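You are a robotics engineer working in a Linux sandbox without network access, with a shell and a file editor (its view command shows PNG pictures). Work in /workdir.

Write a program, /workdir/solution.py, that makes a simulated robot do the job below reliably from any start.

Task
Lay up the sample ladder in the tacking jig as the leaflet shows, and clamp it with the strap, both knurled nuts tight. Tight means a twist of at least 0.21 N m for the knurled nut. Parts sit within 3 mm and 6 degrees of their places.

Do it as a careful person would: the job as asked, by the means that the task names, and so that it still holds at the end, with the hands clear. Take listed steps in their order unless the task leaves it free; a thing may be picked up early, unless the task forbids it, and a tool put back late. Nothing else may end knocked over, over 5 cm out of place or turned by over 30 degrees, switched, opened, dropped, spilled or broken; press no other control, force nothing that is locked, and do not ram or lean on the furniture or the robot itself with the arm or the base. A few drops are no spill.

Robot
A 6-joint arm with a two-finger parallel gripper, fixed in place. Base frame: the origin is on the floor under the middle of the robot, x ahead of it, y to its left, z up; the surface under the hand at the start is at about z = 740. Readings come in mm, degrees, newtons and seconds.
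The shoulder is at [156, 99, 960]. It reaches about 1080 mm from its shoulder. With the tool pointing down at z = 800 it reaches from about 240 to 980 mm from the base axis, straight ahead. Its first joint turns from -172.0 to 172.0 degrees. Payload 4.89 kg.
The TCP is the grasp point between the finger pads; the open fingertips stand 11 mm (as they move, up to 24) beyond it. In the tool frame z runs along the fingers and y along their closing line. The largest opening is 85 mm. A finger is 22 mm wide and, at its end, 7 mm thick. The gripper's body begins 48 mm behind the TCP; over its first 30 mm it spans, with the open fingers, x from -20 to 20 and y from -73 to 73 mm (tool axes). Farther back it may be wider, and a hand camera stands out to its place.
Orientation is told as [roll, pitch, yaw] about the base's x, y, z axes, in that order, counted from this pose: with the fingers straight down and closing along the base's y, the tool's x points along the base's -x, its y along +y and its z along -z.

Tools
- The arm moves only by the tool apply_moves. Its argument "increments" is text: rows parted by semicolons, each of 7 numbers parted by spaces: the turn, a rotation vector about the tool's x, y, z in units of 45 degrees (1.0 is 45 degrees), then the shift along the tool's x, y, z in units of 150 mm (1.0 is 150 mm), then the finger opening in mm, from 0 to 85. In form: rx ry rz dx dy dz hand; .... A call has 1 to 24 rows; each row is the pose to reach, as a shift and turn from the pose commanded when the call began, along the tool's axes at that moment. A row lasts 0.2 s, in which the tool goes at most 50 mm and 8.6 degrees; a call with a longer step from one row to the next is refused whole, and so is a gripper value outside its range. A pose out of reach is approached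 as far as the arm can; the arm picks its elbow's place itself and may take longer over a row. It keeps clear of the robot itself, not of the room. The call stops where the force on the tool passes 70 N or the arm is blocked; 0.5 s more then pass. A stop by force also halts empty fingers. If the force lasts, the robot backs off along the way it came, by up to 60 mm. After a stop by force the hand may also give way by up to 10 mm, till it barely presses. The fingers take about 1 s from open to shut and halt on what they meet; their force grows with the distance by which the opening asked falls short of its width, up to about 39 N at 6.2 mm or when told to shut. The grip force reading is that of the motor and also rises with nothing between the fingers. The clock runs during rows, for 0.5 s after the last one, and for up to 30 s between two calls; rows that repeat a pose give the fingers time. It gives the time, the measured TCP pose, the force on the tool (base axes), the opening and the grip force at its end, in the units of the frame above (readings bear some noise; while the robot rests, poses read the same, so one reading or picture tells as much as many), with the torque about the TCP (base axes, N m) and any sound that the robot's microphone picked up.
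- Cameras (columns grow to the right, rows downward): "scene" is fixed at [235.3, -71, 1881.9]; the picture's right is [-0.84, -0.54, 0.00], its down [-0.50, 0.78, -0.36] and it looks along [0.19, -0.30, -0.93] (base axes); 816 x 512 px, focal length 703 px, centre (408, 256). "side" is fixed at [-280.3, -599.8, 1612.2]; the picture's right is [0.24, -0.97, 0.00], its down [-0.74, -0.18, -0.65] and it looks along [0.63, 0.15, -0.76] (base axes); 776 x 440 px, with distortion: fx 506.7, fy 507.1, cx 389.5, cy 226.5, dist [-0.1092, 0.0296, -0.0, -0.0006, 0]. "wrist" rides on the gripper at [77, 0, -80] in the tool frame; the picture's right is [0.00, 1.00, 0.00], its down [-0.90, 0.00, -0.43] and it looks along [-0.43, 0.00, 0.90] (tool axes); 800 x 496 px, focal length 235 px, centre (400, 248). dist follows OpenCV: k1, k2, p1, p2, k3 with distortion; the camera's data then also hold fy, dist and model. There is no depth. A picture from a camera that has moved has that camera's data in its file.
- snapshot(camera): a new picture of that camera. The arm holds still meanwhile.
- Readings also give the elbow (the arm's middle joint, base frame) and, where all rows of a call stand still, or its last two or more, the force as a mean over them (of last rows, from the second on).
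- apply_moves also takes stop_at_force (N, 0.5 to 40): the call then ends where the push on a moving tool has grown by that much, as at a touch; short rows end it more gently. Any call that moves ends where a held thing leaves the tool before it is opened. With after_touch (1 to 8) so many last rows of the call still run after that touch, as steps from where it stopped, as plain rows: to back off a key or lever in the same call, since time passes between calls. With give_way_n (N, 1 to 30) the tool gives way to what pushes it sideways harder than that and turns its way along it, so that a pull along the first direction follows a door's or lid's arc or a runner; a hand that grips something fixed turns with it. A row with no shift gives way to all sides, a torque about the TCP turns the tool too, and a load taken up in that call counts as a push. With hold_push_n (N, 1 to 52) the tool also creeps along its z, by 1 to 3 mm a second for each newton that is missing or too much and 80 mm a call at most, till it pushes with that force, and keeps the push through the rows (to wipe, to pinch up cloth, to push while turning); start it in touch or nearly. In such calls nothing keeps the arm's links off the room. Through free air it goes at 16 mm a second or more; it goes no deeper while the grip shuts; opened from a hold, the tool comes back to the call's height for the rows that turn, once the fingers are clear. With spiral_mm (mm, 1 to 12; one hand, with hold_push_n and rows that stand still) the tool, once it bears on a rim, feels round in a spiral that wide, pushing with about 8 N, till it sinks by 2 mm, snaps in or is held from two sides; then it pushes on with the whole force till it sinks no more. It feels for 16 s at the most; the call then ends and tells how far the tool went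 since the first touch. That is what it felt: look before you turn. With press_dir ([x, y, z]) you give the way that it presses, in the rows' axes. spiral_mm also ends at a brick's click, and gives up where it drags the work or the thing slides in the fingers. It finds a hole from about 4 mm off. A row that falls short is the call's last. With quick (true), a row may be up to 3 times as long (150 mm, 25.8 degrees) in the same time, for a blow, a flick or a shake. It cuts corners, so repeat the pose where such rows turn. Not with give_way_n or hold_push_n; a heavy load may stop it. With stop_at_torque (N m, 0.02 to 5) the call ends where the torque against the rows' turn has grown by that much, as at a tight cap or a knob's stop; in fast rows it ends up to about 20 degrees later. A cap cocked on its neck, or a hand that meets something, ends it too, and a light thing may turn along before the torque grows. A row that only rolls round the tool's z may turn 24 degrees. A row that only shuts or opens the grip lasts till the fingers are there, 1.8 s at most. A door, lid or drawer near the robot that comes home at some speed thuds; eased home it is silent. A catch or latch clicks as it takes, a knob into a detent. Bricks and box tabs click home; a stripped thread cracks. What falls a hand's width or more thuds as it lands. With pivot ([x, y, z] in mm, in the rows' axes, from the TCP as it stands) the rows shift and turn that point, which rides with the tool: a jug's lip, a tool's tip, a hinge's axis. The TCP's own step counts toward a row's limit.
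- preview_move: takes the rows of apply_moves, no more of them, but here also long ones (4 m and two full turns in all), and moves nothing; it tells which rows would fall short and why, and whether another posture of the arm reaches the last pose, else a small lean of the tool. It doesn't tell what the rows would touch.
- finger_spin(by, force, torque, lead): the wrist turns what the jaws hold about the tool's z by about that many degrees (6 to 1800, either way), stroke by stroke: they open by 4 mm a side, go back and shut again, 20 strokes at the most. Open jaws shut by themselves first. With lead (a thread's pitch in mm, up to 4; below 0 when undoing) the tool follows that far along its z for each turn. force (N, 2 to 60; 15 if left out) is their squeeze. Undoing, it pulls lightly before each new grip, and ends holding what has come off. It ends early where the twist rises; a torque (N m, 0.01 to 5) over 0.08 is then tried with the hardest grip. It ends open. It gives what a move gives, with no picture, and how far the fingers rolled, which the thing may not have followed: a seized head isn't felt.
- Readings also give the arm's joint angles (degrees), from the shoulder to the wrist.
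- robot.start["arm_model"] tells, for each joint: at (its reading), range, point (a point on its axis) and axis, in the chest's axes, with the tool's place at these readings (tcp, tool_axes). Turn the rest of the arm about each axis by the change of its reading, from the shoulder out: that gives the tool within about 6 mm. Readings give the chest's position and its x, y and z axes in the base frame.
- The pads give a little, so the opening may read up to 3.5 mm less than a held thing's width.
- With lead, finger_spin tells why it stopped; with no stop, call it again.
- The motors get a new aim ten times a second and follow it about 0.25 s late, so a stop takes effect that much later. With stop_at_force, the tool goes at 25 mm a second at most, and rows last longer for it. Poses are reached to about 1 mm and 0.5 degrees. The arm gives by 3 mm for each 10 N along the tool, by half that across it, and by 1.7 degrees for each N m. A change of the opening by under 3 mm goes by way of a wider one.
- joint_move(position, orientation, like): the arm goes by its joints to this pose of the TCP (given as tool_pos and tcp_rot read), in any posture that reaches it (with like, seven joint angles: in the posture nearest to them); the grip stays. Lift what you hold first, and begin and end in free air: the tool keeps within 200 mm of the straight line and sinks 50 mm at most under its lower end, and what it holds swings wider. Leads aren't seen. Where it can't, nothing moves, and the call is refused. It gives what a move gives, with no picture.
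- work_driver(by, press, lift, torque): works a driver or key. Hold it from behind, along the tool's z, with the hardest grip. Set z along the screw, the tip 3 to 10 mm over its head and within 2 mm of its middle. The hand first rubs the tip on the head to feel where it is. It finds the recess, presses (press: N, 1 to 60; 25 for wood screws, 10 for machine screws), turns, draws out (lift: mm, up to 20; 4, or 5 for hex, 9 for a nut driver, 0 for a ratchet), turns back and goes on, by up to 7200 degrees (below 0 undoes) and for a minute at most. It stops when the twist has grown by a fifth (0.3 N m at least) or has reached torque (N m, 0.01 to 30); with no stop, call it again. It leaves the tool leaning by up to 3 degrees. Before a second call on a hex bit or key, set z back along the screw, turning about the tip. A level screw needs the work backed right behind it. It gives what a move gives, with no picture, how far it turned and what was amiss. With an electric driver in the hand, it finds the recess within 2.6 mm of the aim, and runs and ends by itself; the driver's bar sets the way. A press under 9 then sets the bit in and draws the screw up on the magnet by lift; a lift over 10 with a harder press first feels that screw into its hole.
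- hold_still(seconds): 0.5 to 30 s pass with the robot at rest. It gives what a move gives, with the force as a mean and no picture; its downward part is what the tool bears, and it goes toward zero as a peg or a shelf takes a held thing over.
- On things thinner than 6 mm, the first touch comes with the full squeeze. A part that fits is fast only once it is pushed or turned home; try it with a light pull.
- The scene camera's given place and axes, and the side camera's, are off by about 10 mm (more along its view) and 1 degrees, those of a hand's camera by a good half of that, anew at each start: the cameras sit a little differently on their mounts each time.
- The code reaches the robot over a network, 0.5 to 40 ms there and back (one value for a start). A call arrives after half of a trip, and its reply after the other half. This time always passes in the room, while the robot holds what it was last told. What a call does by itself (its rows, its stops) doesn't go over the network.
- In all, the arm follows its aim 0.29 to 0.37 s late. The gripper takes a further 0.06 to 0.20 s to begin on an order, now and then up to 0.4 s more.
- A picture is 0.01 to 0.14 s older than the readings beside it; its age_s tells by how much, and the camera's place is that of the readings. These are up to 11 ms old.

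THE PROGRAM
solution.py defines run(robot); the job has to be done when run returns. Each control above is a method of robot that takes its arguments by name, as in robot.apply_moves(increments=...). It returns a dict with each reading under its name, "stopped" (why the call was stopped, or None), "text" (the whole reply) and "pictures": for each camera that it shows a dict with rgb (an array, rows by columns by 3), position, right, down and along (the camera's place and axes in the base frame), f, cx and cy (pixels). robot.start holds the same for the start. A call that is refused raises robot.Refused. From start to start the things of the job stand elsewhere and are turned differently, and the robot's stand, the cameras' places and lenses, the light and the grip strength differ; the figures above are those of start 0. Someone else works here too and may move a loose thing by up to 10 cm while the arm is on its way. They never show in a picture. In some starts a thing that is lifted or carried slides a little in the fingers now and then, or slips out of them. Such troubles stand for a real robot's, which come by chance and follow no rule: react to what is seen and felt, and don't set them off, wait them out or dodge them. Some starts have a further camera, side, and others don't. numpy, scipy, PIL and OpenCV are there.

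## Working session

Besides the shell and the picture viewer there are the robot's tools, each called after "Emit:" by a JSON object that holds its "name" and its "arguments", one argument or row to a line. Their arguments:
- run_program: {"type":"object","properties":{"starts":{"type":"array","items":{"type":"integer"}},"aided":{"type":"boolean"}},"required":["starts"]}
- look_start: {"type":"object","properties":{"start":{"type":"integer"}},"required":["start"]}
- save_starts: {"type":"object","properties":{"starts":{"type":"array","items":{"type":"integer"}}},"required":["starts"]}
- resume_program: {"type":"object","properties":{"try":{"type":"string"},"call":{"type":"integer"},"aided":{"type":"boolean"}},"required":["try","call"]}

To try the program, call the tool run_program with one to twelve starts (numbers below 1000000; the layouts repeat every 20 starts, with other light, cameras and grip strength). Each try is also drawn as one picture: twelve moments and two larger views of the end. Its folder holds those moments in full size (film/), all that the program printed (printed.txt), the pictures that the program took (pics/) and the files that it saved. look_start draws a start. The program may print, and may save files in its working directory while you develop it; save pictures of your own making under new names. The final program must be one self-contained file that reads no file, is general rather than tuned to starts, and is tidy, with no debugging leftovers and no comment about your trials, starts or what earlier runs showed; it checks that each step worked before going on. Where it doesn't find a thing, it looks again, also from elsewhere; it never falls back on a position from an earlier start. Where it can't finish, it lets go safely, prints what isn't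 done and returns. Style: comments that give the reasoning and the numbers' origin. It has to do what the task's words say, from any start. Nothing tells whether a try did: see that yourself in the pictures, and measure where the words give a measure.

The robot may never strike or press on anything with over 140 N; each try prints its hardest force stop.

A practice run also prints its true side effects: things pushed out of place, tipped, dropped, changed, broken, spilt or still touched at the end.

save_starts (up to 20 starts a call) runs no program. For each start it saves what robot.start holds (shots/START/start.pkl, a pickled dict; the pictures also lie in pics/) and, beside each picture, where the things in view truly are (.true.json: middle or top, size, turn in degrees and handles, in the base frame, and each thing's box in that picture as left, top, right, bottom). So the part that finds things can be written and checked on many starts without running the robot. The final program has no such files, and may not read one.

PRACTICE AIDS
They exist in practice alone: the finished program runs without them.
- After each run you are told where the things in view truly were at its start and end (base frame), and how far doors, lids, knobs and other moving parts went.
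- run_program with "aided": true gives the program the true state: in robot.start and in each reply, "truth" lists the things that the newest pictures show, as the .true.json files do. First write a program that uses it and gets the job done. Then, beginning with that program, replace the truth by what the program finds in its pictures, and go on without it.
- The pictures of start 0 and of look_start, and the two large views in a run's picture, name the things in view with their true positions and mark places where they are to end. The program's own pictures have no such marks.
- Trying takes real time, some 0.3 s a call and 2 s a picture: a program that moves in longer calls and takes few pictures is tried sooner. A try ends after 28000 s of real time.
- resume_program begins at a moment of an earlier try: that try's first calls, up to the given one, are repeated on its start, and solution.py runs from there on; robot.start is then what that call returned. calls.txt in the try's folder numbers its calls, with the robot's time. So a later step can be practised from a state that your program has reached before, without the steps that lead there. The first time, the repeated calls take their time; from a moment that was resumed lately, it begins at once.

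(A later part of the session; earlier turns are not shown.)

```bash
cd /workdir && cat src/f_plan.py
```

```text
# ------------------------------------------------------------------- planning

def squared(kind, pose):
    """The pose with a round part's arbitrary spin, and tilts within the noise, taken out."""
    along = pose.R @ kind.axis
    if kind is WASHER and along[2] < 0:
        along = -along
    if abs(along[2]) > np.cos(np.radians(8)):
        along = Z * np.sign(along[2])
    elif abs(along[2]) * kind.half < 1.3:
        along = unit(along * [1, 1, 0])
    level = unit(np.cross(Z, along)) if abs(along[2]) < 1 else Y
    if not kind.spins:  # the way a curved bar bulges counts
        own = unit(np.cross(np.cross(along, pose.R[:, 1]), along))
        level = level * np.sign(level @ own) if abs(level @ own) > np.cos(np.radians(12)) else own
    R = axes_from(along, level)
    return Pose(pose.p, R if kind.axis is Z else R @ turn(-Y * 90))


class Grasp:
    """hold: the tool's pose in the part's frame. A makeshift grasp only serves to move a part aside."""

    def __init__(self, hold, width, cost, makeshift, family):
        self.hold, self.width, self.cost, self.makeshift, self.family = hold, width, cost, makeshift, family


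@functools.cache
def grasps(kind):
    """All the ways to hold a kind of part."""
    # Where the part's middle line meets the pad: to the side of its middle, behind its tip; the cost.
    spots = [(0, 6, 0), (0, 4.5, 0.6), (0, 3, 1.6), (0, 2, 3.5)]
    corner_spots = [(side * x, back, cost) for side in (-1, 1) for x, back, cost in ((6.5, 4.5, 1), (8.5, 2.5, 4))]
    twists, slants = range(0, 360, 15), (0, -10, 10, -20, 20, -30, 30)
    stations = [side * s for s in (0, 8, 16, 25, 40, 60, 85, 110, 135, 160) for side in (-1, 1) if s < kind.half - 5][1:]
    if kind is PIN:
        spots, slants, stations = spots + corner_spots, (90, 75, 55, 45, 35, 20, 0, -20, -45, -90), (3, -5, 11)
    elif kind is NUT:
        spots, slants, stations = spots + corner_spots, (0, 20, 45, 90, 135, 160, 180), (0,)
    elif kind is WASHER:
        spots, slants, stations = [(0, 3.2, 0), (0, 2.2, 0.5), (0, 1.2, 1), (0, 0.4, 3)], (0, 15, 30, 60, 90), (0,)
    elif kind is STRAP:
        spots, twists = [(0, 4, 0), (0, 2.5, 1), (0, 1, 2)], (0,)
    ways = []
    for twist, slant, station, side in itertools.product(twists, slants, stations, (0, 180)):
        R = turn(kind.axis * twist) @ turn(Y * slant) @ DOWN @ turn(Z * side)
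        askew = (kind is NUT and slant > 0) or abs(station) > 45  # too heavy on one side to lay well
        ways.append((kind.spine(station) * Pose(R=R), kind.width, abs(station - stations[0]) / 14, askew,
                     (slant, station, side, 0 if kind.spins else twist)))
        if kind is PIN and slant == 0 and station == -5:  # end to end, for a pin that lies along an edge
            ways.append((Pose(X * station, R @ turn(Z * 90)), 46.5, 3, True, (side,)))
    return [Grasp(at * Pose([-x, 0, back - fingertip(width)]), width, cost + extra, makeshift, (family, x, back))
            for at, width, cost, makeshift, family in ways for x, back, extra in spots]


# The gripper's body with the wrist's flange, and the hand camera with its bracket.
HOUSING = skin([drum(46, -80, -200, 12), corners((40, 102), (-28, 28), (-68, -120))], 12)


@functools.cache
def finger_skin(width, gap):
    """Points of the space that the pads sweep as they close, and of the rest of the hand."""
    opening = min(85, width + 2 * gap)
    tip = fingertip(width)
    pads = [corners((-11, 11), (side * width / 2, side * (opening / 2 + 7.5)), (tip - 20, tip)) for side in (-1, 1)]
    rest = skin(hand_pieces(opening), 7)
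    return skin(pads, 2.5), rest[rest[:, 2] < tip - 16]


class Plan:
    def __init__(self, grasp, opening, target, release, cost):
        self.grasp, self.opening, self.target, self.release, self.cost = grasp, opening, target, release, cost


class Planner:
    """Chooses grasps and ways that keep the hand clear of what a scene holds."""

    # Room to spare at each side of the part, room round the pads, and the cost of making do with it.
    ROOMS = ((9, 5, 0), (6, 3, 0.4), (4, 2, 1.5), (2.5, 1, 4), (1.6, 0, 9))

    def __init__(self, arm, scene):
        self.arm, self.scene, self.relief = arm, scene, scene.relief

    @staticmethod
    def awkwardness(R):
        """Cost of tool axes: least with the fingers down and the camera on the robot's side."""
        lean = np.degrees(np.arccos(np.clip(-R[..., 2, 2], -1, 1)))
        return np.where(lean < 57, lean / 10 + 6 * abs(R[..., 2, 1]) + 0.3 * (1 + R[..., 1, 0]) ** 2, np.inf)

    def body_gap(self, tool):
        wrist = self.relief.gaps(self.arm.posture(tool)[3], 66).min() - 70  # its housings are 120 mm across
        return min(wrist, self.relief.gaps(tool(HOUSING), 8).min() - 5)

    def room(self, tool, width, rooms):
        """(opening, cost) for the fingers at this pose, or None if the hand has no room there."""
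        if not all(self.arm.reaches(tool.shifted(Z * up)) for up in (0, 90)) or self.body_gap(tool) < 0:
            return None
        for gap, margin, cost in rooms:
            pads, rest = finger_skin(width, gap)
            if self.relief.gaps(tool(pads), margin).min() > 0.6 and self.relief.gaps(tool(rest), 3).min() > 1.5:
                return width + 2 * gap, cost
        return None

    def options(self, part, makeshift):
        """The grasps with what they cost before room is counted, the cheapest first."""
        choice = [grasp for grasp in grasps(part.kind) if makeshift or not grasp.makeshift]
        costs = self.awkwardness(part.pose.R @ [grasp.hold.R for grasp in choice]) + [g.cost for g in choice]
        return [(costs[i], choice[i]) for i in np.argsort(costs) if costs[i] < np.inf]

    def delivery(self, grasp, targets, let_go_early):
        """The best of the (pose, cost) targets for this grasp, as (cost, pose, opening)."""
        best = (np.inf, None, None)
        costs = self.awkwardness([pose.R for pose, _ in targets] @ grasp.hold.R) + [cost for _, cost in targets]
        for i in np.argsort(costs)[:30]:
            if costs[i] >= best[0]:
                break
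            room = self.room((targets[i][0] * grasp.hold).shifted(Z * let_go_early), grasp.width, self.ROOMS[1:4])
            if room and costs[i] + room[1] - 0.4 < best[0]:
                best = (costs[i] + room[1] - 0.4, targets[i][0], room[0])
        return best

    def transfer(self, part, targets, makeshift=False):
        """The best plan to take the part to one of the (pose, cost) targets, or None."""
        kind, best, deliveries = part.kind, None, {}
        spins = [turn(kind.axis * degrees) for degrees in range(0, 360 if kind.spins else 1, 15)]
        targets = [(pose * Pose(R=flip @ spin), cost) for pose, cost in targets for flip in kind.flips for spin in spins]
        least = min(cost for _, cost in targets)
        for cost, grasp in self.options(part, makeshift):
            limit = best.cost if best else np.inf
            if cost + least >= limit:
                break
            if grasp.family not in deliveries:
                # A washer that is on its stud may slide down the last 2 mm by itself.
                deliveries[grasp.family] = self.delivery(grasp, targets, 2.2 if kind is WASHER else 0)
            extra, target, release = deliveries[grasp.family]
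            room = cost + extra < limit and self.room(part.pose * grasp.hold, grasp.width, self.ROOMS)
            if room and cost + extra + room[1] < limit:
                best = Plan(grasp, room[0], target, release, cost + extra + room[1])
        return best

    def resting_places(self, part, R):
        """Free, level places for the part with axes R (turned any way), as (pose, cost), the best first."""
        kind, places = part.kind, []
        spots = lattice((-540, 540), (-180, 420), 0, 12).reshape(-1, 3)
        outline = kind.skin[::len(kind.skin) // 80 + 1]
        for yaw in range(0, 360, 30 if kind.is_long else 45):
            turned = turn(Z * yaw) @ R
            points = spots[:, None] + outline @ turned.T * [1, 1, 0]
            under, round_about = (-self.relief.gaps(points, margin) for margin in (0, 16 if kind.is_long else 30))
            height = round_about.max(1)
            bears = (under == height[:, None]) & (-self.scene.ground.gaps(points) == under)
            good = np.all([bears[:, side * outline[:, 0] > 0.3 * kind.half].any(1) for side in (-1, 1)], 0)
            good &= (height == 0) | (height == 18) & (kind.half > 150)  # on the bench or across its battens
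            to_edge = np.minimum(BENCH_X[1] - abs(points[..., 0]), points[..., 1] - BENCH_Y[0]).min(1)
            good &= to_edge > 20
            costs = (length(spots[:, :2] - part.pose.p[:2]) / 100 + ramp(to_edge, 120, 20) * (5 if kind.spins else 1)
                     + angle(turned @ kind.axis, part.pose.R @ kind.axis) / 90)
            places += [(Pose(spots[i] + Z * (height[i] - (kind.skin @ R[2]).min()), turned), costs[i])
                       for i in np.flatnonzero(good)]
        return sorted(places, key=lambda place: place[1])

    def route(self, start, goal, shy):
        """Corners of a way round the leaflet; if shy, also round the jig, the rack and the bench's edges."""
        nodes = np.vstack([start, goal, lattice((-560, 560), (-160, 400), 0, 80).reshape(-1, 3)]) * [1, 1, 0]
        legs = nodes[None] - nodes[:, None]
        points = nodes[:, None, None] + legs[:, :, None] * np.linspace(0, 1, 30)[:, None]
        price = 1 + 10.0 * (self.scene.ground.gaps(points, 66) < -90)
        if shy:
            price += 6 * (self.scene.ground.gaps(points, 30) < -20)
            price += 4 * ((abs(points[..., 0]) > 530) | (points[..., 1] < -130))
        before = dijkstra(price.mean(-1) * length(legs) + 25, indices=1, return_predecessors=True)[1]
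        way = [0]
        while way[-1] != 1:
            way.append(before[way[-1]])
        return nodes[way]

    def safe_height(self, tool, load, clearance):
        """The lowest height of the tool that leaves clearance under the hand and its load."""
        fingers = finger_skin(5 * round(self.arm.width / 5), 2)
        gap = self.relief.gaps(tool(np.vstack([fingers[0][::5], fingers[1], *load])), 12).min()
        return tool.p[2] - min(gap - clearance, self.body_gap(tool) - 5)

    def way(self, goal, step, clearance, load=(), shy=False):
        """Poses from the tool's place up, across at a safe height, and to over the goal."""
        start = self.arm.aim
        corners_of_way = self.route(start.p, goal.p, shy)
        run = np.r_[0, np.cumsum(length(np.diff(corners_of_way, axis=0)))]
        poses = [start] + self.arm.line(start, goal, step / 2, step / 11 if step > 40 else 3, run[-1])
        for pose, at in zip(poses[1:], np.linspace(0, run[-1], len(poses))[1:]):
            pose.p[:2] = [np.interp(at, run, c) for c in corners_of_way.T[:2]]
        heights = [self.safe_height(pose, load, clearance) for pose in poses]
        heights = ndimage.maximum_filter1d(heights, 5)
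        heights = np.minimum(np.maximum.accumulate(heights), np.maximum.accumulate(heights[::-1])[::-1])
        poses = [pose.at_height(max(z, pose.p[2])) for pose, z in zip(poses, heights)]
        return [self.arm.within_reach(pose) for pose in poses[:-1:2] + poses[-1:]]
```

```bash
cd /workdir && cat src/g_job.py src/dev_wrap.py
```

```text
# -------------------------------------------------------------------- the job

SEARCH_ORDER = (PIN, NUT, STRAP, THICK, THIN, LONG, SHORT, WASHER)  # the plainest to see come first
IN_PLACE = 2.8  # mm; the task allows 3
PITCH = 1.25  # of the studs' M8 thread
TORQUE = 0.33  # N m; the task asks for 0.21, and the reading is good to some 0.03


class Lookout:
    """Keeps the map of the bench up to date, and moves the hand safely over it."""

    def __init__(self, robot):
        self.robot, self.arm = robot, Arm(robot)
        self.mount, self.tint = MOUNT, (0, 0)
        self.ground, self.leaflet = Relief(WOOD + FITTINGS + WALL + [PLATE]), []
        self.parts = []
        self.random = np.random.default_rng(0)

    def scene(self, without=None):
        return Scene(self.ground, self.leaflet, [part for part in self.parts if part is not without])

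    def picture(self):
        view = View(self.robot.snapshot(camera="wrist")["pictures"]["wrist"], self.arm)
        view.bench_tint = self.tint
        return view.place(self.arm.base, self.mount)

    def pictures(self, poses):
        """A picture from each of the tool poses, or from as near to it as is safe."""
        planner, views = Planner(self.arm, self.scene()), []
        for pose in poses:
            way = planner.way(self.arm.within_reach(pose), 44, 25)
            if self.arm.opening < 85:  # the fingers open only when they are up
                self.arm.go(way.pop(0))
                self.arm.opening = 85
                way += way[-1:] * max(0, 5 - len(way))
            self.arm.go(*way, way[-1])  # the repeated pose lets the arm come to rest
            views.append(self.picture())
        return views

    def find_jig(self):
        """Finds the teal plate, and makes it the work frame."""
        arm = self.arm
        guess = teal_patch(View(self.robot.start["pictures"]["scene"]), 752)
        spots = [guess[0]] if guess else []
        spots += [(turn(Z * (heading(arm.pose.p) + swing)) @ (600 * X))[:2] for swing in (0, 35, -35, 70, -70)]
        arm.go(arm.aim.at_height(1060))  # 320 mm over the bench clears the leaflet
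        for _ in range(12):
            if not spots:
                break
            spot = spots.pop(0)
            arm.go(arm.within_reach(hand(*spot, 1060, heading(spot))))
            patch = teal_patch(self.picture(), 752)
            if patch and np.allclose(patch[1], np.ptp(PLATE, axis=0)[1::-1], rtol=0.13):
                middle, _, yaw = patch
                yaw += 180 * (abs(wrap(yaw + 90 - heading(middle))) > 90)
                return arm.reframe(flat(*middle, 740, yaw).inverse())
            if patch and length(patch[0] - spot) > 30:
                spots.insert(0, patch[0])
        raise GiveUp("the jig was not found")

    def calibrate(self, views, searches):
        base, self.mount, good = calibrate(views, self.arm.base, self.mount, searches)
        self.arm.reframe(base)
        dbg('calibrated', good, base.inverse().p, heading(base.R[0]), self.mount.p)
        return good

    def get_to_know_bench(self):
        """Calibrates the hand camera on the jig's rings, then finds the leaflet and the parts."""
        self.find_jig()
        self.arm.go(hand(0, 0, 320, 90))
        views = self.pictures([hand(0, 50, 170, 90)])
        self.calibrate(views, (20, 6))
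        # Different yaws show the camera's offset across the tool, leans its offset along it.
        for up in (0, 25, -20):
            views += self.pictures([hand(x, y, z + up, yaw, lean) for x, y, z, yaw, lean in (
                (170, 20, 110, 90, 0), (90, 0, 130, 180, 0), (-150, 0, 130, 180, 0), (0, 60, 150, 90, -25),
                (0, -20, 150, 90, 20), (150, 0, 130, 0, 0), (-90, 0, 130, 0, 0), (-170, 20, 110, 90, 0))])
            if self.calibrate(views, (14, 4, 2)) >= 24:
                break
        else:
            raise GiveUp("the jig's place could not be measured")
        self.tint = bench_tint(views)
        for view in views:
            view.bench_tint = self.tint
        views += self.pictures(self.overview(0)[:12])
        leaflet = find_leaflet(views, self.scene(), self.random)
        if leaflet:
            dbg('leaflet', leaflet.pose.p, heading(leaflet.pose.R[:, 0]))
            self.leaflet = leaflet.pieces
            self.ground = Relief([leaflet.pose(piece) for piece in LEAFLET_STEPS], self.ground)
        self.update(views + self.pictures(self.overview(0)[12:] if leaflet else []), BENCH_X, BENCH_Y)

    def overview(self, scatter):
        """Poses that see each spot of the bench from several sides; the first twelve stay clear of its back."""
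        spots = [(-270, -10), (-450, -100), (-470, 170), (-270, 150), (-90, 170), (-90, -90), (90, -60), (280, -120),
                 (450, -40), (340, 40), (90, 160), (270, 170),
                 (480, 180), (520, 370), (340, 340), (-440, 340)]
        return [hand(*(spot + self.random.uniform(-scatter, scatter, 2)), 160, 90) for spot in spots]

    def missing(self, kind):
        return sum(k is kind for k, _ in PLACES) - sum(part.kind is kind for part in self.parts)

    def confirm(self, part, views):
        """Measures a part anew. If the pictures show that it isn't there, it is struck off the map."""
        pose, agreement = fit(part, views, self.scene(part), (10, 6, 4, 2.5))
        dbg('confirm', part.kind.name, part.pose.p, pose.p, turn_vector(pose.R @ part.pose.R.T), agreement)
        if agreement is None:
            return False
        if agreement > 0.5:
            part.pose = squared(part.kind, pose)
        else:
            self.parts.remove(part)
        return agreement > 0.5

    def update(self, views, x_range, y_range):
        """Brings the map of a patch of the bench into line with these pictures."""
        low, high = np.transpose([x_range, y_range])
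        for part in list(self.parts):
            if (part.pose.p[:2] > low).all() and (part.pose.p[:2] < high).all():
                self.confirm(part, views)
        for _ in range(2):  # a part that lies on another is only believed once that is known
            count = len(self.parts)
            for kind in filter(self.missing, SEARCH_ORDER):
                found = search(kind, self.missing(kind), views, self.scene(), x_range, y_range, self.random)
                self.parts += [Part(kind, squared(kind, part.pose)) for part in found]
                dbg('found', kind.name, [part.pose.p for part in found], 'missing', self.missing(kind))
            if len(self.parts) == count:
                break

    def look_round(self, spot, reach):
        """Looks at what lies within reach mm of a spot, from five sides."""
        first = self.random.uniform(0, 360)
        poses = [hand(*(spot + turn(Z * (first + 72 * i)) @ X * 0.4 * reach + 50 * Y)[:2], 135, 90) for i in range(5)]
        ranges = (np.clip([c - reach, c + reach], *limits) for c, limits in zip(spot, (BENCH_X, BENCH_Y)))
        self.update(self.pictures(poses), *ranges)

    def look_everywhere(self):
        self.update(self.pictures(self.overview(35)), BENCH_X, BENCH_Y)

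    def close_views(self, part, yaw):
        """Pictures from both sides of a part; of a long one, from over each end."""
        ahead, side = turn(Z * yaw).T[:2]
        if part.kind.half > 100:
            ends = [part.pose(part.kind.spine(s * part.kind.half).p) for s in (-1, 1)]
            ends.sort(key=lambda end: length(end - self.arm.pose.p))
            spots = [ends[0] - 50 * side, ends[0] + 50 * side, ends[1] + 50 * side, ends[1] - 50 * side]
            spots = [spot + 65 * ahead for spot in spots]
        else:
            spots = [part.pose.p + 45 * ahead + s * 55 * side for s in (-1, 1)]
            spots.sort(key=lambda spot: length(spot - self.arm.pose.p))
        return self.pictures([hand(*spot + 65 * Z, yaw) for spot in spots])


class Job(Lookout):
    def __init__(self, robot):
        super().__init__(robot)
        self.held = None  # the part in the hand
        self.hold = None  # the tool's pose in its frame
        self.tight = False

    def occupant(self, place):
        kind, pose = place
        for part in self.parts:
            # A nut has its place once it is on the thread; clamp() runs it down.
            rise = np.clip(part.pose.p[2] - pose.p[2], -3, 4) * (kind is NUT)
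            if part.kind is kind and part.offset(pose.shifted(rise * Z)) < IN_PLACE:
                return part
        return None

    def loose(self):
        laid = [self.occupant(place) for place in PLACES]
        return [part for part in self.parts if part not in laid]

    def lying_on(self, part, above):
        """The loose parts that reach over a part's footprint, at least so far above its middle."""
        core = part.pose(part.kind.core)
        found = []
        for other in self.loose():
            apart = other.pose(other.kind.skin)[:, None] - core
            near = length(apart[..., :2]) < (part.kind.width / 2 if part.kind.is_long else 4)
            if other is not part and (near & (apart[..., 2] > above)).any():
                found.append(other)
        return found

    # ---- picking up

    def pick(self, part, plan, views):
        """Takes the part as planned. A last picture from just over it shows whether it still lies there."""
        arm, scene = self.arm, self.scene(part)
        planner = Planner(arm, self.scene())
        goal = part.pose * plan.grasp.hold
        arm.opening = plan.opening
        way = planner.way(goal.shifted(30 * Z), 44, 14)
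        arm.go(*way, *way[-1:] * max(1, 6 - len(way)))
        view = self.picture()
        pose, agreement = fit(part, [view], scene, (6, 4, 2.5), np.diag([2, 2, 0.05, 0.05, 0.05, 1.0]))
        dbg('last look', pose.p - part.pose.p, agreement)
        if agreement is not None and (agreement < 0.4 or length(pose.p - part.pose.p) > 3):
            raise Setback(f"the {part.kind.name} has moved")
        arm.settle(way[-1])
        near = goal.shifted(Z * (part.pose(part.kind.skin)[:, 2].max() - goal(Z * 24)[2] + 6))
        if near.p[2] < arm.aim.p[2] - 15 and arm.move(near, step=12, stop_at_force=10):
            raise Setback("the hand met something on the way down")
        on_flat = part.kind is WASHER and planner.relief.gaps(goal(corners([0], (-15, 15), [24]))).min() < 2.5
        met = arm.touch(goal.shifted(-3 * Z * on_flat), 3 if on_flat else 7, step=2 if on_flat else 5)
        if met and arm.pose.p[2] > goal.p[2] + 2:
            raise Setback("the fingers came down on something")
        if met:
            arm.go(arm.aim.shifted(0.5 * Z))
        arm.fingers(0)
        dbg('gripped', arm.width, (goal.inverse() * arm.pose).p, turn_vector(goal.R.T @ arm.pose.R))
        if not -4 < arm.width - plan.grasp.width < 3.5:
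            arm.fingers(plan.opening)
            raise Setback(f"the fingers did not close on the {part.kind.name}")
        # The pads centre and square the part; only the misses along them remain.
        miss = goal.inverse() * arm.pose
        self.held, self.hold = part, plan.grasp.hold * Pose(miss.p * [1, 0, 1], turn(turn_vector(miss.R) * Y))
        self.parts.remove(part)
        arm.go(arm.aim.shifted(12 * Z), step=6)

    def in_hand(self):
        self.held.pose = self.arm.pose * self.hold.inverse()
        return self.held

    def carry(self, target):
        """Takes the held part to over the target: low and slowly, so that it falls softly if it slips."""
        kind, goal = self.held.kind, target * self.hold
        load = [self.hold.local(kind.skin)]
        way = Planner(self.arm, self.scene()).way(goal, 22, 9, load, shy=not kind.is_long)
        self.arm.go(*way, step=24)
        self.arm.settle(way[-1])

    def check_hold(self):
        """Measures how the part sits between the pads, along which it may have slid."""
        view, part, R = self.picture(), self.in_hand(), self.arm.pose.R
        freedom = np.array([[*R[:, 0] * 2, 0, 0, 0], [*R[:, 1] * 0.3, 0, 0, 0], [*R[:, 2] * 0.15, 0, 0, 0], [0, 0, 0, *R[:, 1] * 0.3]])
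        pose, agreement = fit(part, [view], self.scene(), (10, 6, 4, 2.5), freedom)
        dbg('in hand', (pose.p - part.pose.p) @ R, turn_vector(pose.R @ part.pose.R.T) @ R, agreement)

    # ---- putting down

    def lower(self, target, force, shift=(0, 0, 0)):
        """Lowers the held part onto the target till it touches; returns how high over it that was."""
        arm, goal = self.arm, (target * self.hold).shifted(shift)
        arm.settle(goal.at_height(arm.aim.p[2]))
        dbg('over', arm.pose.p - goal.p, turn_vector(arm.pose.R @ goal.R.T))
        arm.touch(goal.shifted(-4 * Z), force, step=2.5)
        dbg('lowered', self.in_hand().pose.p - target.p, arm.reply['ft_force'], arm.reply['moment'], arm.width)
        return self.in_hand().pose.p[2] - target.p[2]

    def seat(self, target):
        """Brings the held part home in the jig; true if it went down all the way."""
        arm, kind, top = self.arm, self.held.kind, self.arm.aim.p[2]
        # The nut is home on the thread's start; the washer, where the fingertips meet the strap.
        home = {NUT: 6.2, WASHER: 3.5}.get(kind, 2)
        along, across = target.R[:, 0], target.R[:, 1]
        shifts = [0 * X] + ([s * along for s in (1.7, -1.7, 3.4, -3.4)] if kind.is_long else [])
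        for shift in shifts:
            if self.lower(target, 4, shift) < home:
                return True
            if not kind.is_long:
                arm.press_down(8, spiral=4)
                dbg('spiral', self.in_hand().pose.p - target.p, arm.reply['stopped'])
                if self.in_hand().pose.p[2] - target.p[2] < home:
                    return True
            arm.go(arm.aim.at_height(min(top, arm.aim.p[2] + 5)), step=5)
        return False

    def let_go(self, opening):
        part = self.in_hand()
        self.arm.fingers(opening)
        self.held = None
        self.parts.append(part)
        self.arm.go(self.arm.aim.shifted(-self.arm.aim.R[:, 2] * 22), step=11)

    def put_aside(self, target, opening):
        self.carry(target)
        self.lower(target, 2.5)
        self.let_go(opening)

    def plan_aside(self, part, place):
        """A plan to lay the part on a free spot, from which it can then be taken to its place."""
        kind, planner = part.kind, Planner(self.arm, self.scene(part))
        # A nut that is upside down is turned over in two steps, by way of its rim.
        for R in [np.eye(3)] + [turn(Y * 90)] * (kind is NUT):
            tried = []
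            for pose, cost in planner.resting_places(part, R):
                if any(Part(kind, pose).offset(other) < 40 for other in tried):
                    continue
                tried.append(pose)
                plan = planner.transfer(part, [(pose, cost)], makeshift=True)
                if plan and (place is None or R[2, 2] < 0.5 or planner.transfer(Part(kind, pose), [(place, 0)])):
                    return plan
                if len(tried) > 12:
                    break
        return None

    def plan_for(self, part, place):
        """(plan, whether it ends at the place); without a place, the part is only to be moved aside."""
        plan = place and Planner(self.arm, self.scene(part)).transfer(part, [(place, 0)])
        direct = bool(plan) and plan.cost < (16 if part.kind is PIN else 7)
        if not direct:
            aside = self.plan_aside(part, place)
            plan, direct = aside or plan, not aside
        if not plan:
            raise Setback(f"there is no room to grip the {part.kind.name}")
        dbg('plan', part.kind.name, part.pose.p, direct, plan.cost, plan.grasp.family, plan.opening, plan.release, plan.target.p,
            [(round(yaw_of(P * plan.grasp.hold)), round(angle((P * plan.grasp.hold).R[:, 2], -Z))) for P in (part.pose, plan.target)])
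        return plan, direct

    def move_part(self, part, place):
        """Looks at a part closely, takes it to the place or aside, and looks how it lies there."""
        plan, _ = self.plan_for(part, place)
        views = self.close_views(part, yaw_of(part.pose * plan.grasp.hold))
        if not self.confirm(part, views):
            raise Setback(f"the {part.kind.name} is not where it was")
        if part not in self.loose():
            return
        plan, direct = self.plan_for(part, place)
        self.pick(part, plan, views)
        if direct:
            self.carry(plan.target)
            self.check_hold()
            if not self.seat(plan.target):
                raise Setback(f"the {part.kind.name} did not go into its place")
            if part.kind is NUT:
                self.start_nut()
            self.let_go(plan.release)
            part.pose = plan.target.at_height(part.pose.p[2]) if part.kind is NUT else plan.target
        else:
            self.put_aside(plan.target, plan.release)
        if not self.confirm(part, self.close_views(part, yaw_of(plan.target * plan.grasp.hold))):
            raise Setback(f"the {part.kind.name} did not stay where it was put")

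    def start_nut(self):
        """Two turns put the nut safely on the thread, still well above the washer."""
        reply = self.arm.spin(by=720, lead=PITCH, torque=TORQUE, force=15)
        dbg('spun', reply.get('fingers rolled'), reply['stopped'], self.arm.pose.p)

    def free_hand(self):
        """Lays a held part on the nearest free spot, and lifts the hand clear."""
        arm = self.arm
        if self.held and arm.width > 3:
            part = self.in_hand()
            try:
                arm.go(arm.aim.shifted(10 * Z), step=5)
                for pose, _ in Planner(arm, self.scene()).resting_places(part, part.pose.R):
                    if Planner(arm, self.scene()).room((pose * self.hold).shifted(3 * Z), part.kind.width, Planner.ROOMS[:1]):
                        self.put_aside(pose, arm.width + 10)
                        break
            except Setback as trouble:
                dbg('while freeing', trouble)
            if self.held and arm.width > 3:
                arm.move(arm.aim.at_height(10), step=4, stop_at_force=3)
                arm.fingers(arm.width + 10)
        self.held = None
        arm.move(arm.within_reach(arm.aim.at_height(max(arm.aim.p[2], 115))), step=15)

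    def fill(self, place):
        """Gets a part into one place of the jig, coping with what goes wrong on the way."""
        kind, pose = place
        self.spot = pose.p
        choice = [part for part in self.loose() if part.kind is kind]
        if not choice:
            return self.look_everywhere()
        part = min(choice, key=lambda part: length(part.pose.p - pose.p) + 1000 * part.failures)
        obstacles = self.lying_on(part, 3) + [o for o in self.lying_on(Part(kind, pose), -9) if o is not part]
        part, pose = (obstacles[0], None) if obstacles else (part, pose)
        try:
            self.move_part(part, pose)
        except Setback as trouble:
            print(f"Setback with a {part.kind.name}: {trouble}")
            part.failures += 1
            if self.held:
                self.in_hand()
            self.free_hand()
            self.look_round(part.pose.p, 170 + part.kind.half)

    def lay_up(self):
        """Always works on the first place, in the leaflet's order, that is not filled."""
        attempts = collections.Counter()
        while empty := [place for place in PLACES if not self.occupant(place)]:
            attempts[empty[0]] += 1
            if attempts[empty[0]] > 10:
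                raise GiveUp(f"no {empty[0][0].name} could be brought to its place")
            dbg('==== place', PLACES.index(empty[0]), empty[0][0].name, 'attempt', attempts[empty[0]], 't', self.arm.reply['time_s'])
            self.fill(empty[0])

    def clamp(self):
        """Runs both nuts down by turns, as one alone would lever the strap's other end up."""
        arm, firm = self.arm, 0
        for place in itertools.islice(itertools.cycle(PLACES[:-3:-1]), 30):
            nut, seat = self.occupant(place), place[1]
            arm.opening = 44
            over = hand(*seat.p[:2], 115, 90)
            arm.go(*Planner(arm, self.scene()).way(over, 44, 10), over)
            nut.pose, agreement = fit(Part(NUT, seat.at_height(nut.pose.p[2])), [self.picture()], self.scene(nut),
                                      (8, 4, 2.5), np.eye(6)[2:3] * 3)
            gap = nut.pose.p[2] - seat.p[2]
            arm.settle(over)
            arm.go(over.at_height(nut.pose.p[2] + fingertip(NUT.width) - 5), step=12)
            reply = arm.spin(by=max(150, (gap - 1) / PITCH * 360), lead=PITCH, torque=TORQUE, force=15)
            dbg('nut', seat.p[0], gap, agreement, reply.get('fingers rolled'), reply['stopped'], arm.pose.p, arm.width)
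            firm = firm + 1 if "torque asked" in (reply["stopped"] or "") else 0
            arm.go(arm.aim.at_height(115), step=15)
            if firm == 3:  # the first is tried again after the second
                self.tight = True
                return


def run(robot):
    job = Job(robot)
    job.get_to_know_bench()
    job.lay_up()
    job.clamp()
    job.pictures([hand(0, 40, 170, 90)])


# ---- development wrapper (not part of the final program)
import pickle as _pk, time as _tm, traceback as _tb, builtins as _bi
class _Rec:
    def __init__(s, robot):
        s._r = robot; s.start = robot.start; s.Refused = robot.Refused; s.n = 0
        s.f = open('rec.pkl', 'wb'); s.put('start', {}, robot.start)
    def put(s, name, kw, r):
        r = dict(r); r['pictures'] = {k: {a: b for a, b in c.items() if a != 'rgb'} for k, c in r.get('pictures', {}).items()}
        _pk.dump((name, kw, r), s.f); s.f.flush()
    def __getattr__(s, name):
        def f(**kw):
            s.n += 1
            try: r = getattr(s._r, name)(**kw)
            except s.Refused as e:
                s.put(name, kw, {'refused': str(e)}); raise
            s.put(name, kw, r); return r
        return f
_run = run
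_REC = None; _LOG = None
def dbg(*a):
    global _LOG
    if _LOG is None: _LOG = open('log.txt', 'w')
    with np.printoptions(suppress=True, precision=1, linewidth=200):
        _bi.print(_REC.n if _REC else 0, *[round(float(x), 2) if isinstance(x, (float, np.floating)) else x for x in a], file=_LOG, flush=True)
def print(*a):
    dbg('PRINT', *a); _bi.print(*a)
def run(robot):
    global _REC
    _REC = _Rec(robot); t = _tm.time(); c = _tm.process_time()
    try: _run(_REC)
    except Exception:
        dbg(_tb.format_exc()); raise
    finally: dbg('real', _tm.time() - t, 'cpu', _tm.process_time() - c)
```

```bash
cd /workdir && cat off.py t17.py mk.sh; cat mont.py; cat truthlist.py
```

```text
"""Offline helpers: load a run's views, calibrated."""
import pickle, json, glob, os, sys, types, numpy as np, cv2
np.set_printoptions(suppress=True,precision=1,linewidth=200)
from mont import mont
def build(parts='abcdefgh'):
    src=''.join(open(f).read() for f in sorted(glob.glob('/workdir/src/[a-z]_*.py')))
    open('/tmp/sol.py','w').write(src)
    m=types.ModuleType('sol'); m.dbg=lambda *a:None; sys.modules['sol']=m
    exec(compile(src,'/tmp/sol.py','exec'),m.__dict__); return m
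S=build()
def recs(run):
    out=[]; f=open(f'/workdir/runs/{run}/rec.pkl','rb')
    while True:
        try: out.append(pickle.load(f))
        except Exception: return out
class FakeRobot: pass
def raw_views(run,only=None):
    R=recs(run); fr=FakeRobot(); fr.start=R[0][2]; arm=S.Arm(fr); views=[]
    files=sorted(glob.glob(f'/workdir/runs/{run}/pics/*_wrist.png'),key=lambda f:int(os.path.basename(f).split('_')[0]))[1:]
    k=0
    for n,(name,kw,r) in enumerate(R):
        if name=='snapshot' and kw['camera']=='wrist':
            if only is None or only(k,n):
                c=dict(r['pictures']['wrist']); c['rgb']=cv2.imread(files[k])[...,::-1].copy()
                v=S.View(c,arm); v.n=n; v.file=files[k]; v.truth=r.get('truth'); views.append(v)
            k+=1
        elif 'tool_pos' in r: arm.reply=r
    return views,R,arm
def true_jig(R):
    T=[t for _,_,r in R for t in r.get('truth',[]) if 'strap' in t['name']][0]
    g=np.array(T['centre'][:2])-(S.turn(S.Z*-135)@[-404,40,0])[:2]
    F=S.turn(S.Z*-135)[:2,:2]; k=np.round((g-[484.4,-370.9])@F/50)
    return S.flat(*(np.array([484.4,-370.9])+F@k*50),740,-135).inverse()
def load(run):
    views,R,arm=raw_views(run); cf=f'/workdir/runs/{run}/cal.pkl'
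    tj=true_jig(R)
    if os.path.exists(cf): b,m=[S.Pose(*x) for x in pickle.load(open(cf,'rb'))]
    else:
        b,m,g=S.calibrate(views[:7],tj,S.MOUNT,(14,4,2))
        near=[v for v in views if S.length(v.place(b,m).tool.p[:2])<330]
        b,m,g2=S.calibrate(near,b,m,(2,))
        e=b*tj.inverse(); print(run,g,g2,e.p.round(2).tolist(),round(S.heading(e.R[:,0]),3))
        pickle.dump([(x.p,x.R) for x in (b,m)],open(cf,'wb'))
    for v in views: v.place(b,m)
    T={}
    for _,_,r in R:
        for t in r.get('truth',[]): T[t['name'],tuple(t['centre'])]=(t['name'],tj(t['centre']),t['yaw']+135,t['tilt'])
    arm.reframe(b)
    return views,list(T.values()),arm
RUNS=['005_start23','005_start26']+[f'006_start{s}' for s in (1,2,3,5,7,8,9,12,16,17,18,19)]
KINDS={k.name:k for k in vars(S).values() if isinstance(k,S.Kind)}
GROUND=S.Relief(S.WOOD+S.FITTINGS+[S.PLATE]+S.WALL)
def load2(r):
    views,T,arm=load(r); tint=S.bench_tint(views[:7])
    for v in views: v.bench_tint=tint
    P=[S.Part(KINDS[n],S.Pose(p,R)) for n,p,R in pickle.load(open(f'/workdir/runs/{r}/parts.pkl','rb'))]
    return views[1:],T,P[:-1],P[-1],arm
def show_fit(v,part,scene,at=None,half=(30,24),Z=5,reach=2.5):
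    c=np.round(v.project(part.pose.p if at is None else part.pose(at))).astype(int); o=c-half
    pts,n=S.visible_outline(v,part,scene); px=v.project(pts); out=[]
    if len(pts): m,d=S.find_edges(v,part.kind.colour,px,n,reach)
    else: m=d=[]
    for src in (v.rgb,np.uint8(np.dstack([v.shows(part.kind.colour)*255]*3))):
        im=cv2.warpAffine(src,np.array([[Z,0,-Z*o[0]],[0,Z,-Z*o[1]]],float),(2*half[0]*Z,2*half[1]*Z),flags=cv2.INTER_CUBIC)
        for p,nn,mm,dd in zip(px,n,m,d):
            cv2.circle(im,tuple(np.round((p-o)*Z).astype(int).tolist()),1,(0,120,255),-1)
            cv2.circle(im,tuple(np.round((p+nn*mm-o)*Z).astype(int).tolist()),1,(0,255,0) if dd>.3 else (255,0,255),-1)
        out.append(im)
    return np.vstack(out)
from off import *
import time
S.dbg=lambda *a:print(*[round(float(x),2) if isinstance(x,(float,np.floating)) else x for x in a])
def mkjob(r):
    views,T,parts,lf,arm=load2(r)
    j=S.Job(arm.robot); j.arm=arm; j.leaflet=lf.pieces; j.ground=S.Relief([lf.pose(p) for p in S.LEAFLET_STEPS],j.ground)
    j.parts=[S.Part(p.kind,S.squared(p.kind,p.pose)) for p in parts]; return j
if __name__=='__main__':
  for r in sys.argv[1:] or RUNS:
    j=mkjob(r); print('==',r); out=[]; S.dbg=lambda *a:out.append(a)
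    for kind,pose in S.PLACES:
        c=[p for p in j.loose() if p.kind is kind]
        if not c: continue
        p=min(c,key=lambda p:S.length(p.pose.p-pose.p)); t=time.time()
        ob=j.lying_on(p,3)+[o for o in j.lying_on(S.Part(kind,pose),-9) if o is not p]
        if ob: print('  obstacle',kind.name,[o.kind.name for o in ob])
        try:
            plan,d=j.plan_for(p,pose)
            if plan.cost>2.5 or not d or len(sys.argv)>1: print('  ',*[round(float(x),2) if isinstance(x,(float,np.floating)) else x for x in out[-1][1:]],round(time.time()-t,1))
        except S.Setback as e: print('  ',e,p.pose.p,round(time.time()-t,1))
        p.pose=pose
cd /workdir && cat src/[a-z]_*.py src/dev_wrap.py > solution.py && python3 -m py_compile solution.py
import sys
from PIL import Image
def mont(out,files,cols=2,crop=None,scale=1):
    ims=[Image.open(f).convert('RGB') if isinstance(f,str) else Image.fromarray(f) for f in files]
    if crop: ims=[i.crop(crop) for i in ims]
    if scale!=1: ims=[i.resize((int(i.size[0]*scale),int(i.size[1]*scale)),Image.BICUBIC) for i in ims]
    W=max(i.size[0] for i in ims);H=max(i.size[1] for i in ims)
    m=Image.new('RGB',(cols*W,-(-len(ims)//cols)*H))
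    for j,i in enumerate(ims): m.paste(i,((j%cols)*W,(j//cols)*H))
    m.save(out)
if __name__=='__main__':
    out,cols,crop,scale=sys.argv[1:5]
    mont(out,sys.argv[5:],int(cols),None if crop=='-' else tuple(map(int,crop.split(','))),float(scale))
import json,glob,pickle,sys
def things(s):
    T={}
    for f in glob.glob(f'shots/{s}/pics/*.true.json'):
        for t in json.load(open(f))['things']:
            T[(t['name'],tuple(t.get('centre',t.get('top',[]))))]=t
    return [T[k] for k in sorted(T)]
if __name__=='__main__':
  for s in range(20):
    d=pickle.load(open(f'shots/{s}/start.pkl','rb'))
    print('==',s,d['tool_pos'],d['tcp_rot'],d['joint angles'],d['chest position'],list(d['pictures']))
    for t in things(s):
        if 'cross' in t['name'] or 'end bar' in t['name']: 
            continue
        if t['name']=='stop pin' and t['tilt']==0 and t['foot_top_z'][0]==740: continue
        if 'strap' in t['name'] or 'washer' in t['name']:
            if s>3: continue
        print('  ',t['name'],t['centre'],t['size'],t['yaw'],t['tilt'],t['foot_top_z'])
```

View /workdir/start0/pics/000_wrist.png

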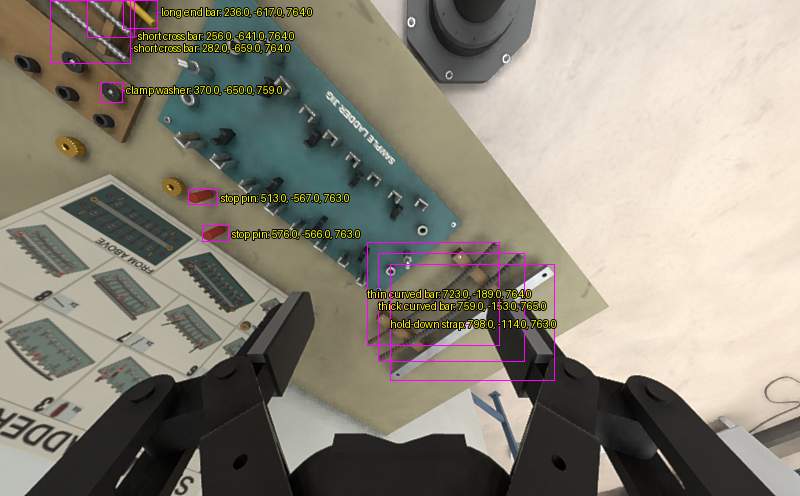

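```bash
cd /workdir && time python3 t17.py 2>&1 | cut -c1-220
```

```text
== 005_start23
   stop pin [238.1 -34.1  15.2] True 7.47 ((45, -5, 180, 0), 0, 6) 34 28 [-197.1   45.3   41.5] [(-3, 20), (75, 45)] 0.4
   thin curved bar [-9.6  0.9 18.1] True 5.8 ((0, 0, 180, 0), 0, 3) 30 17.0 [  0. -36.  32.] [(0, 0), (-180, 0)] 0.7
   knurled nut [316.9 341.   10.6] True 3.94 ((0, 0, 0, 0), 0, 4.5) 46 40 [195.   0.  70.] [(110, 33), (90, 0)] 0.1
== 005_start26
   stop pin [307.6 271.1   8.8] False 1.01 ((0, 3, 0, 0), 0, 6) 34 28 [288.  240.    7.8] [(163, 0), (180, 0)] 1.4
   thin curved bar [-239.9   -5.8    4.7] False 7.6 ((0, 16, 180, 0), 0, 3) 17.0 24 [-252.   72.   24.] [(86, 0), (89, 0)] 2.2
== 006_start1
   stop pin [362.4 282.9  28.4] True 3.0 ((75, 3, 0, 0), 0, 6) 34 28 [179.3 -53.1  41.5] [(90, 15), (90, 15)] 0.2
   stop pin [357.8 373.9  28.1] True 7.02 ((55, 3, 0, 0), 0, 6) 34 28 [197.1  45.3  41.5] [(90, 35), (90, 35)] 0.4
   thin curved bar [-448.5  -33.5    5. ] True 5.5 ((0, 0, 180, 0), 0, 3) 30 17.0 [  0. -36.  32.] [(92, 0), (-180, 0)] 0.2
   knurled nut [472.2  37.2  10. ] True 4.85 ((0, 0, 0, 0), 6.5, 4.5) 46 40 [195.   0.  70.] [(34, 38), (90, 0)] 0.0
== 006_start2
   stop pin [348.3 324.8  29. ] True 3.0 ((75, 3, 0, 0), 0, 6) 34 28 [-197.1   45.3   41.5] [(90, 15), (90, 15)] 0.1
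   stop pin [520.6 220.7  29.1] True 3.0 ((75, 3, 0, 0), 0, 6) 34 28 [197.1  45.3  41.5] [(90, 15), (90, 15)] 0.1
   thin curved bar [-229.8  -20.1   17.7] False 4.11 ((0, 0, 0, 0), 0, 6) 24 24 [-264.   36.   24.] [(106, 12), (90, 0)] 0.9
== 006_start3
   stop pin [238.  -34.2  15.3] True 7.47 ((45, -5, 180, 0), 0, 6) 34 28 [-197.1   45.3   41.5] [(-3, 20), (75, 45)] 0.3
   there is no room to grip the thin curved bar [-9.8  1.8 13.7] 30.7
   knurled nut [316.6 342.1   9.2] True 3.74 ((0, 0, 0, 0), 6.5, 4.5) 46 40 [195.   0.  70.] [(72, 27), (90, 0)] 0.0
== 006_start5
   stop pin [426.4 329.2  28. ] True 7.02 ((55, 3, 0, 0), 0, 6) 34 28 [197.1  45.3  41.5] [(90, 35), (90, 35)] 0.3
   thin curved bar [-254.   -11.5    7.4] False 11.0 ((0, 0, 180, 45), 0, 4.5) 30 24 [-252.   72.   24.] [(98, 4), (90, 45)] 1.7
== 006_start7
   stop pin [196.9 284.5  28.6] True 3.03 ((75, 3, 0, 0), 0, 6) 34 28 [197.1  45.3  41.5] [(135, 15), (135, 15)] 0.1
   thick curved bar [-449.4   18.4    6.1] False 5.54 ((10, 16, 180, 0), 0, 3) 32 26 [-456.   36.    7.] [(88, 10), (89, 10)] 4.1
   thin curved bar [-305.    40.4   23. ] True 5.5 ((0, 0, 0, 0), 0, 3) 30 17.0 [  0. -36.  32.] [(90, 0), (0, 0)] 0.2
   knurled nut [298.6 253.2  10.2] True 6.42 ((0, 0, 0, 0), -6.5, 4.5) 46 40 [-195.    0.   70.] [(-91, 46), (-90, 0)] 0.0
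   knurled nut [ 342.8 -213.3   10.4] False 7.04 ((135, 0, 0, 0), 0, 6) 46 40 [456. -84.  14.] [(109, 2), (90, 45)] 0.5
== 006_start8
   stop pin [423.7 243.9  28. ] True 3.0 ((75, 3, 0, 0), 0, 6) 34 28 [-197.1   45.3   41.5] [(90, 15), (90, 15)] 0.1
   stop pin [493.  200.5  28.4] True 3.0 ((75, 3, 0, 0), 0, 6) 34 28 [179.3 -53.1  41.5] [(90, 15), (90, 15)] 0.1
   stop pin [421.2 287.3  27.7] True 4.0 ((75, 3, 0, 0), -6.5, 4.5) 34 28 [197.1  45.3  41.5] [(75, 15), (75, 15)] 0.1
   thin curved bar [-182.3  -77.3   18.8] False 31.1 ((-10, -85, 0, 0), 0, 2) 15.2 24 [-180. -144.    6.] [(132, 50), (-175, 10)] 3.0
   knurled nut [312.9 231.9   9.8] True 2.57 ((0, 0, 180, 0), 0, 4.5) 46 40 [-195.    0.   70.] [(76, 20), (90, 0)] 0.0
== 006_start9
   thin curved bar [-215.1   38.4   16.4] False 7.24 ((0, -85, 180, 0), 0, 4.5) 30 24 [-252.   72.   24.] [(99, 0), (95, 0)] 2.2
   knurled nut [521.8 -37.6   8.8] False 7.25 ((45, 0, 0, 0), -6.5, 4.5) 46 40 [456. -36.  10.] [(35, 5), (90, 45)] 0.5
== 006_start12
   thin curved bar [-305.3   40.    22.6] True 5.5 ((0, 0, 0, 0), 0, 3) 30 17.0 [  0. -36.  32.] [(90, 0), (0, 0)] 0.2
   there is no room to grip the knurled nut [110.7 204.    9.8] 0.9
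   knurled nut [516.2 182.3   9.3] False 8.37 ((20, 0, 0, 0), 0, 3) 46 40 [456.  48.  10.] [(47, 27), (105, 20)] 0.8
== 006_start16
   thin curved bar [-274.3   25.2   12.4] False 11.35 ((0, 0, 0, 30), 0, 4.5) 24 24 [-276.   72.   24.] [(77, 19), (90, 30)] 1.6
   knurled nut [503.7 261.1   9.3] True 4.46 ((0, 0, 180, 0), 6.5, 4.5) 46 40 [195.   0.  70.] [(53, 34), (90, 0)] 0.0
== 006_start17
   thin curved bar [-215.2  -31.4   18.4] False 16.44 ((10, 85, 0, 330), 0, 6) 24 24 [-300.   12.   24.] [(111, 16), (112, 31)] 2.6
   knurled nut [368.9 262.1  10.1] True 3.34 ((0, 0, 0, 0), 0, 4.5) 46 40 [195.   0.  70.] [(68, 27), (90, 0)] 0.0
== 006_start18
   stop pin [394.7 348.2  28.6] True 7.02 ((55, 3, 0, 0), 0, 6) 34 28 [197.1  45.3  41.5] [(90, 35), (90, 35)] 0.3
   thin curved bar [-137.7  118.8   17.5] False 9.33 ((0, 60, 0, 0), 0, 4.5) 24 24 [-132.  168.    6.] [(165, 15), (176, 0)] 2.0
   knurled nut [388.5 241.7  10. ] True 3.52 ((0, 0, 0, 0), 0, 4.5) 46 40 [195.   0.  70.] [(73, 29), (90, 0)] 0.0
== 006_start19
   stop pin [320.2 265.9  28.5] True 3.0 ((75, 3, 0, 0), 0, 6) 34 28 [197.1  45.3  41.5] [(90, 15), (90, 15)] 0.1
   thin curved bar [-146.6  123.9    4.5] False 14.37 ((0, 8, 0, 0), 0, 2) 15.2 24 [-144.  192.    6.] [(2, 0), (0, 0)] 2.9
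   knurled nut [510.3 108.6   9.8] True 2.73 ((0, 0, 0, 0), 0, 4.5) 46 40 [195.   0.  70.] [(43, 21), (90, 0)] 0.0
real	1m17.896s
user	1m17.726s
sys	0m0.340s
```

```bash
cd /workdir && sh mk.sh && echo ok
```

```text
ok
```

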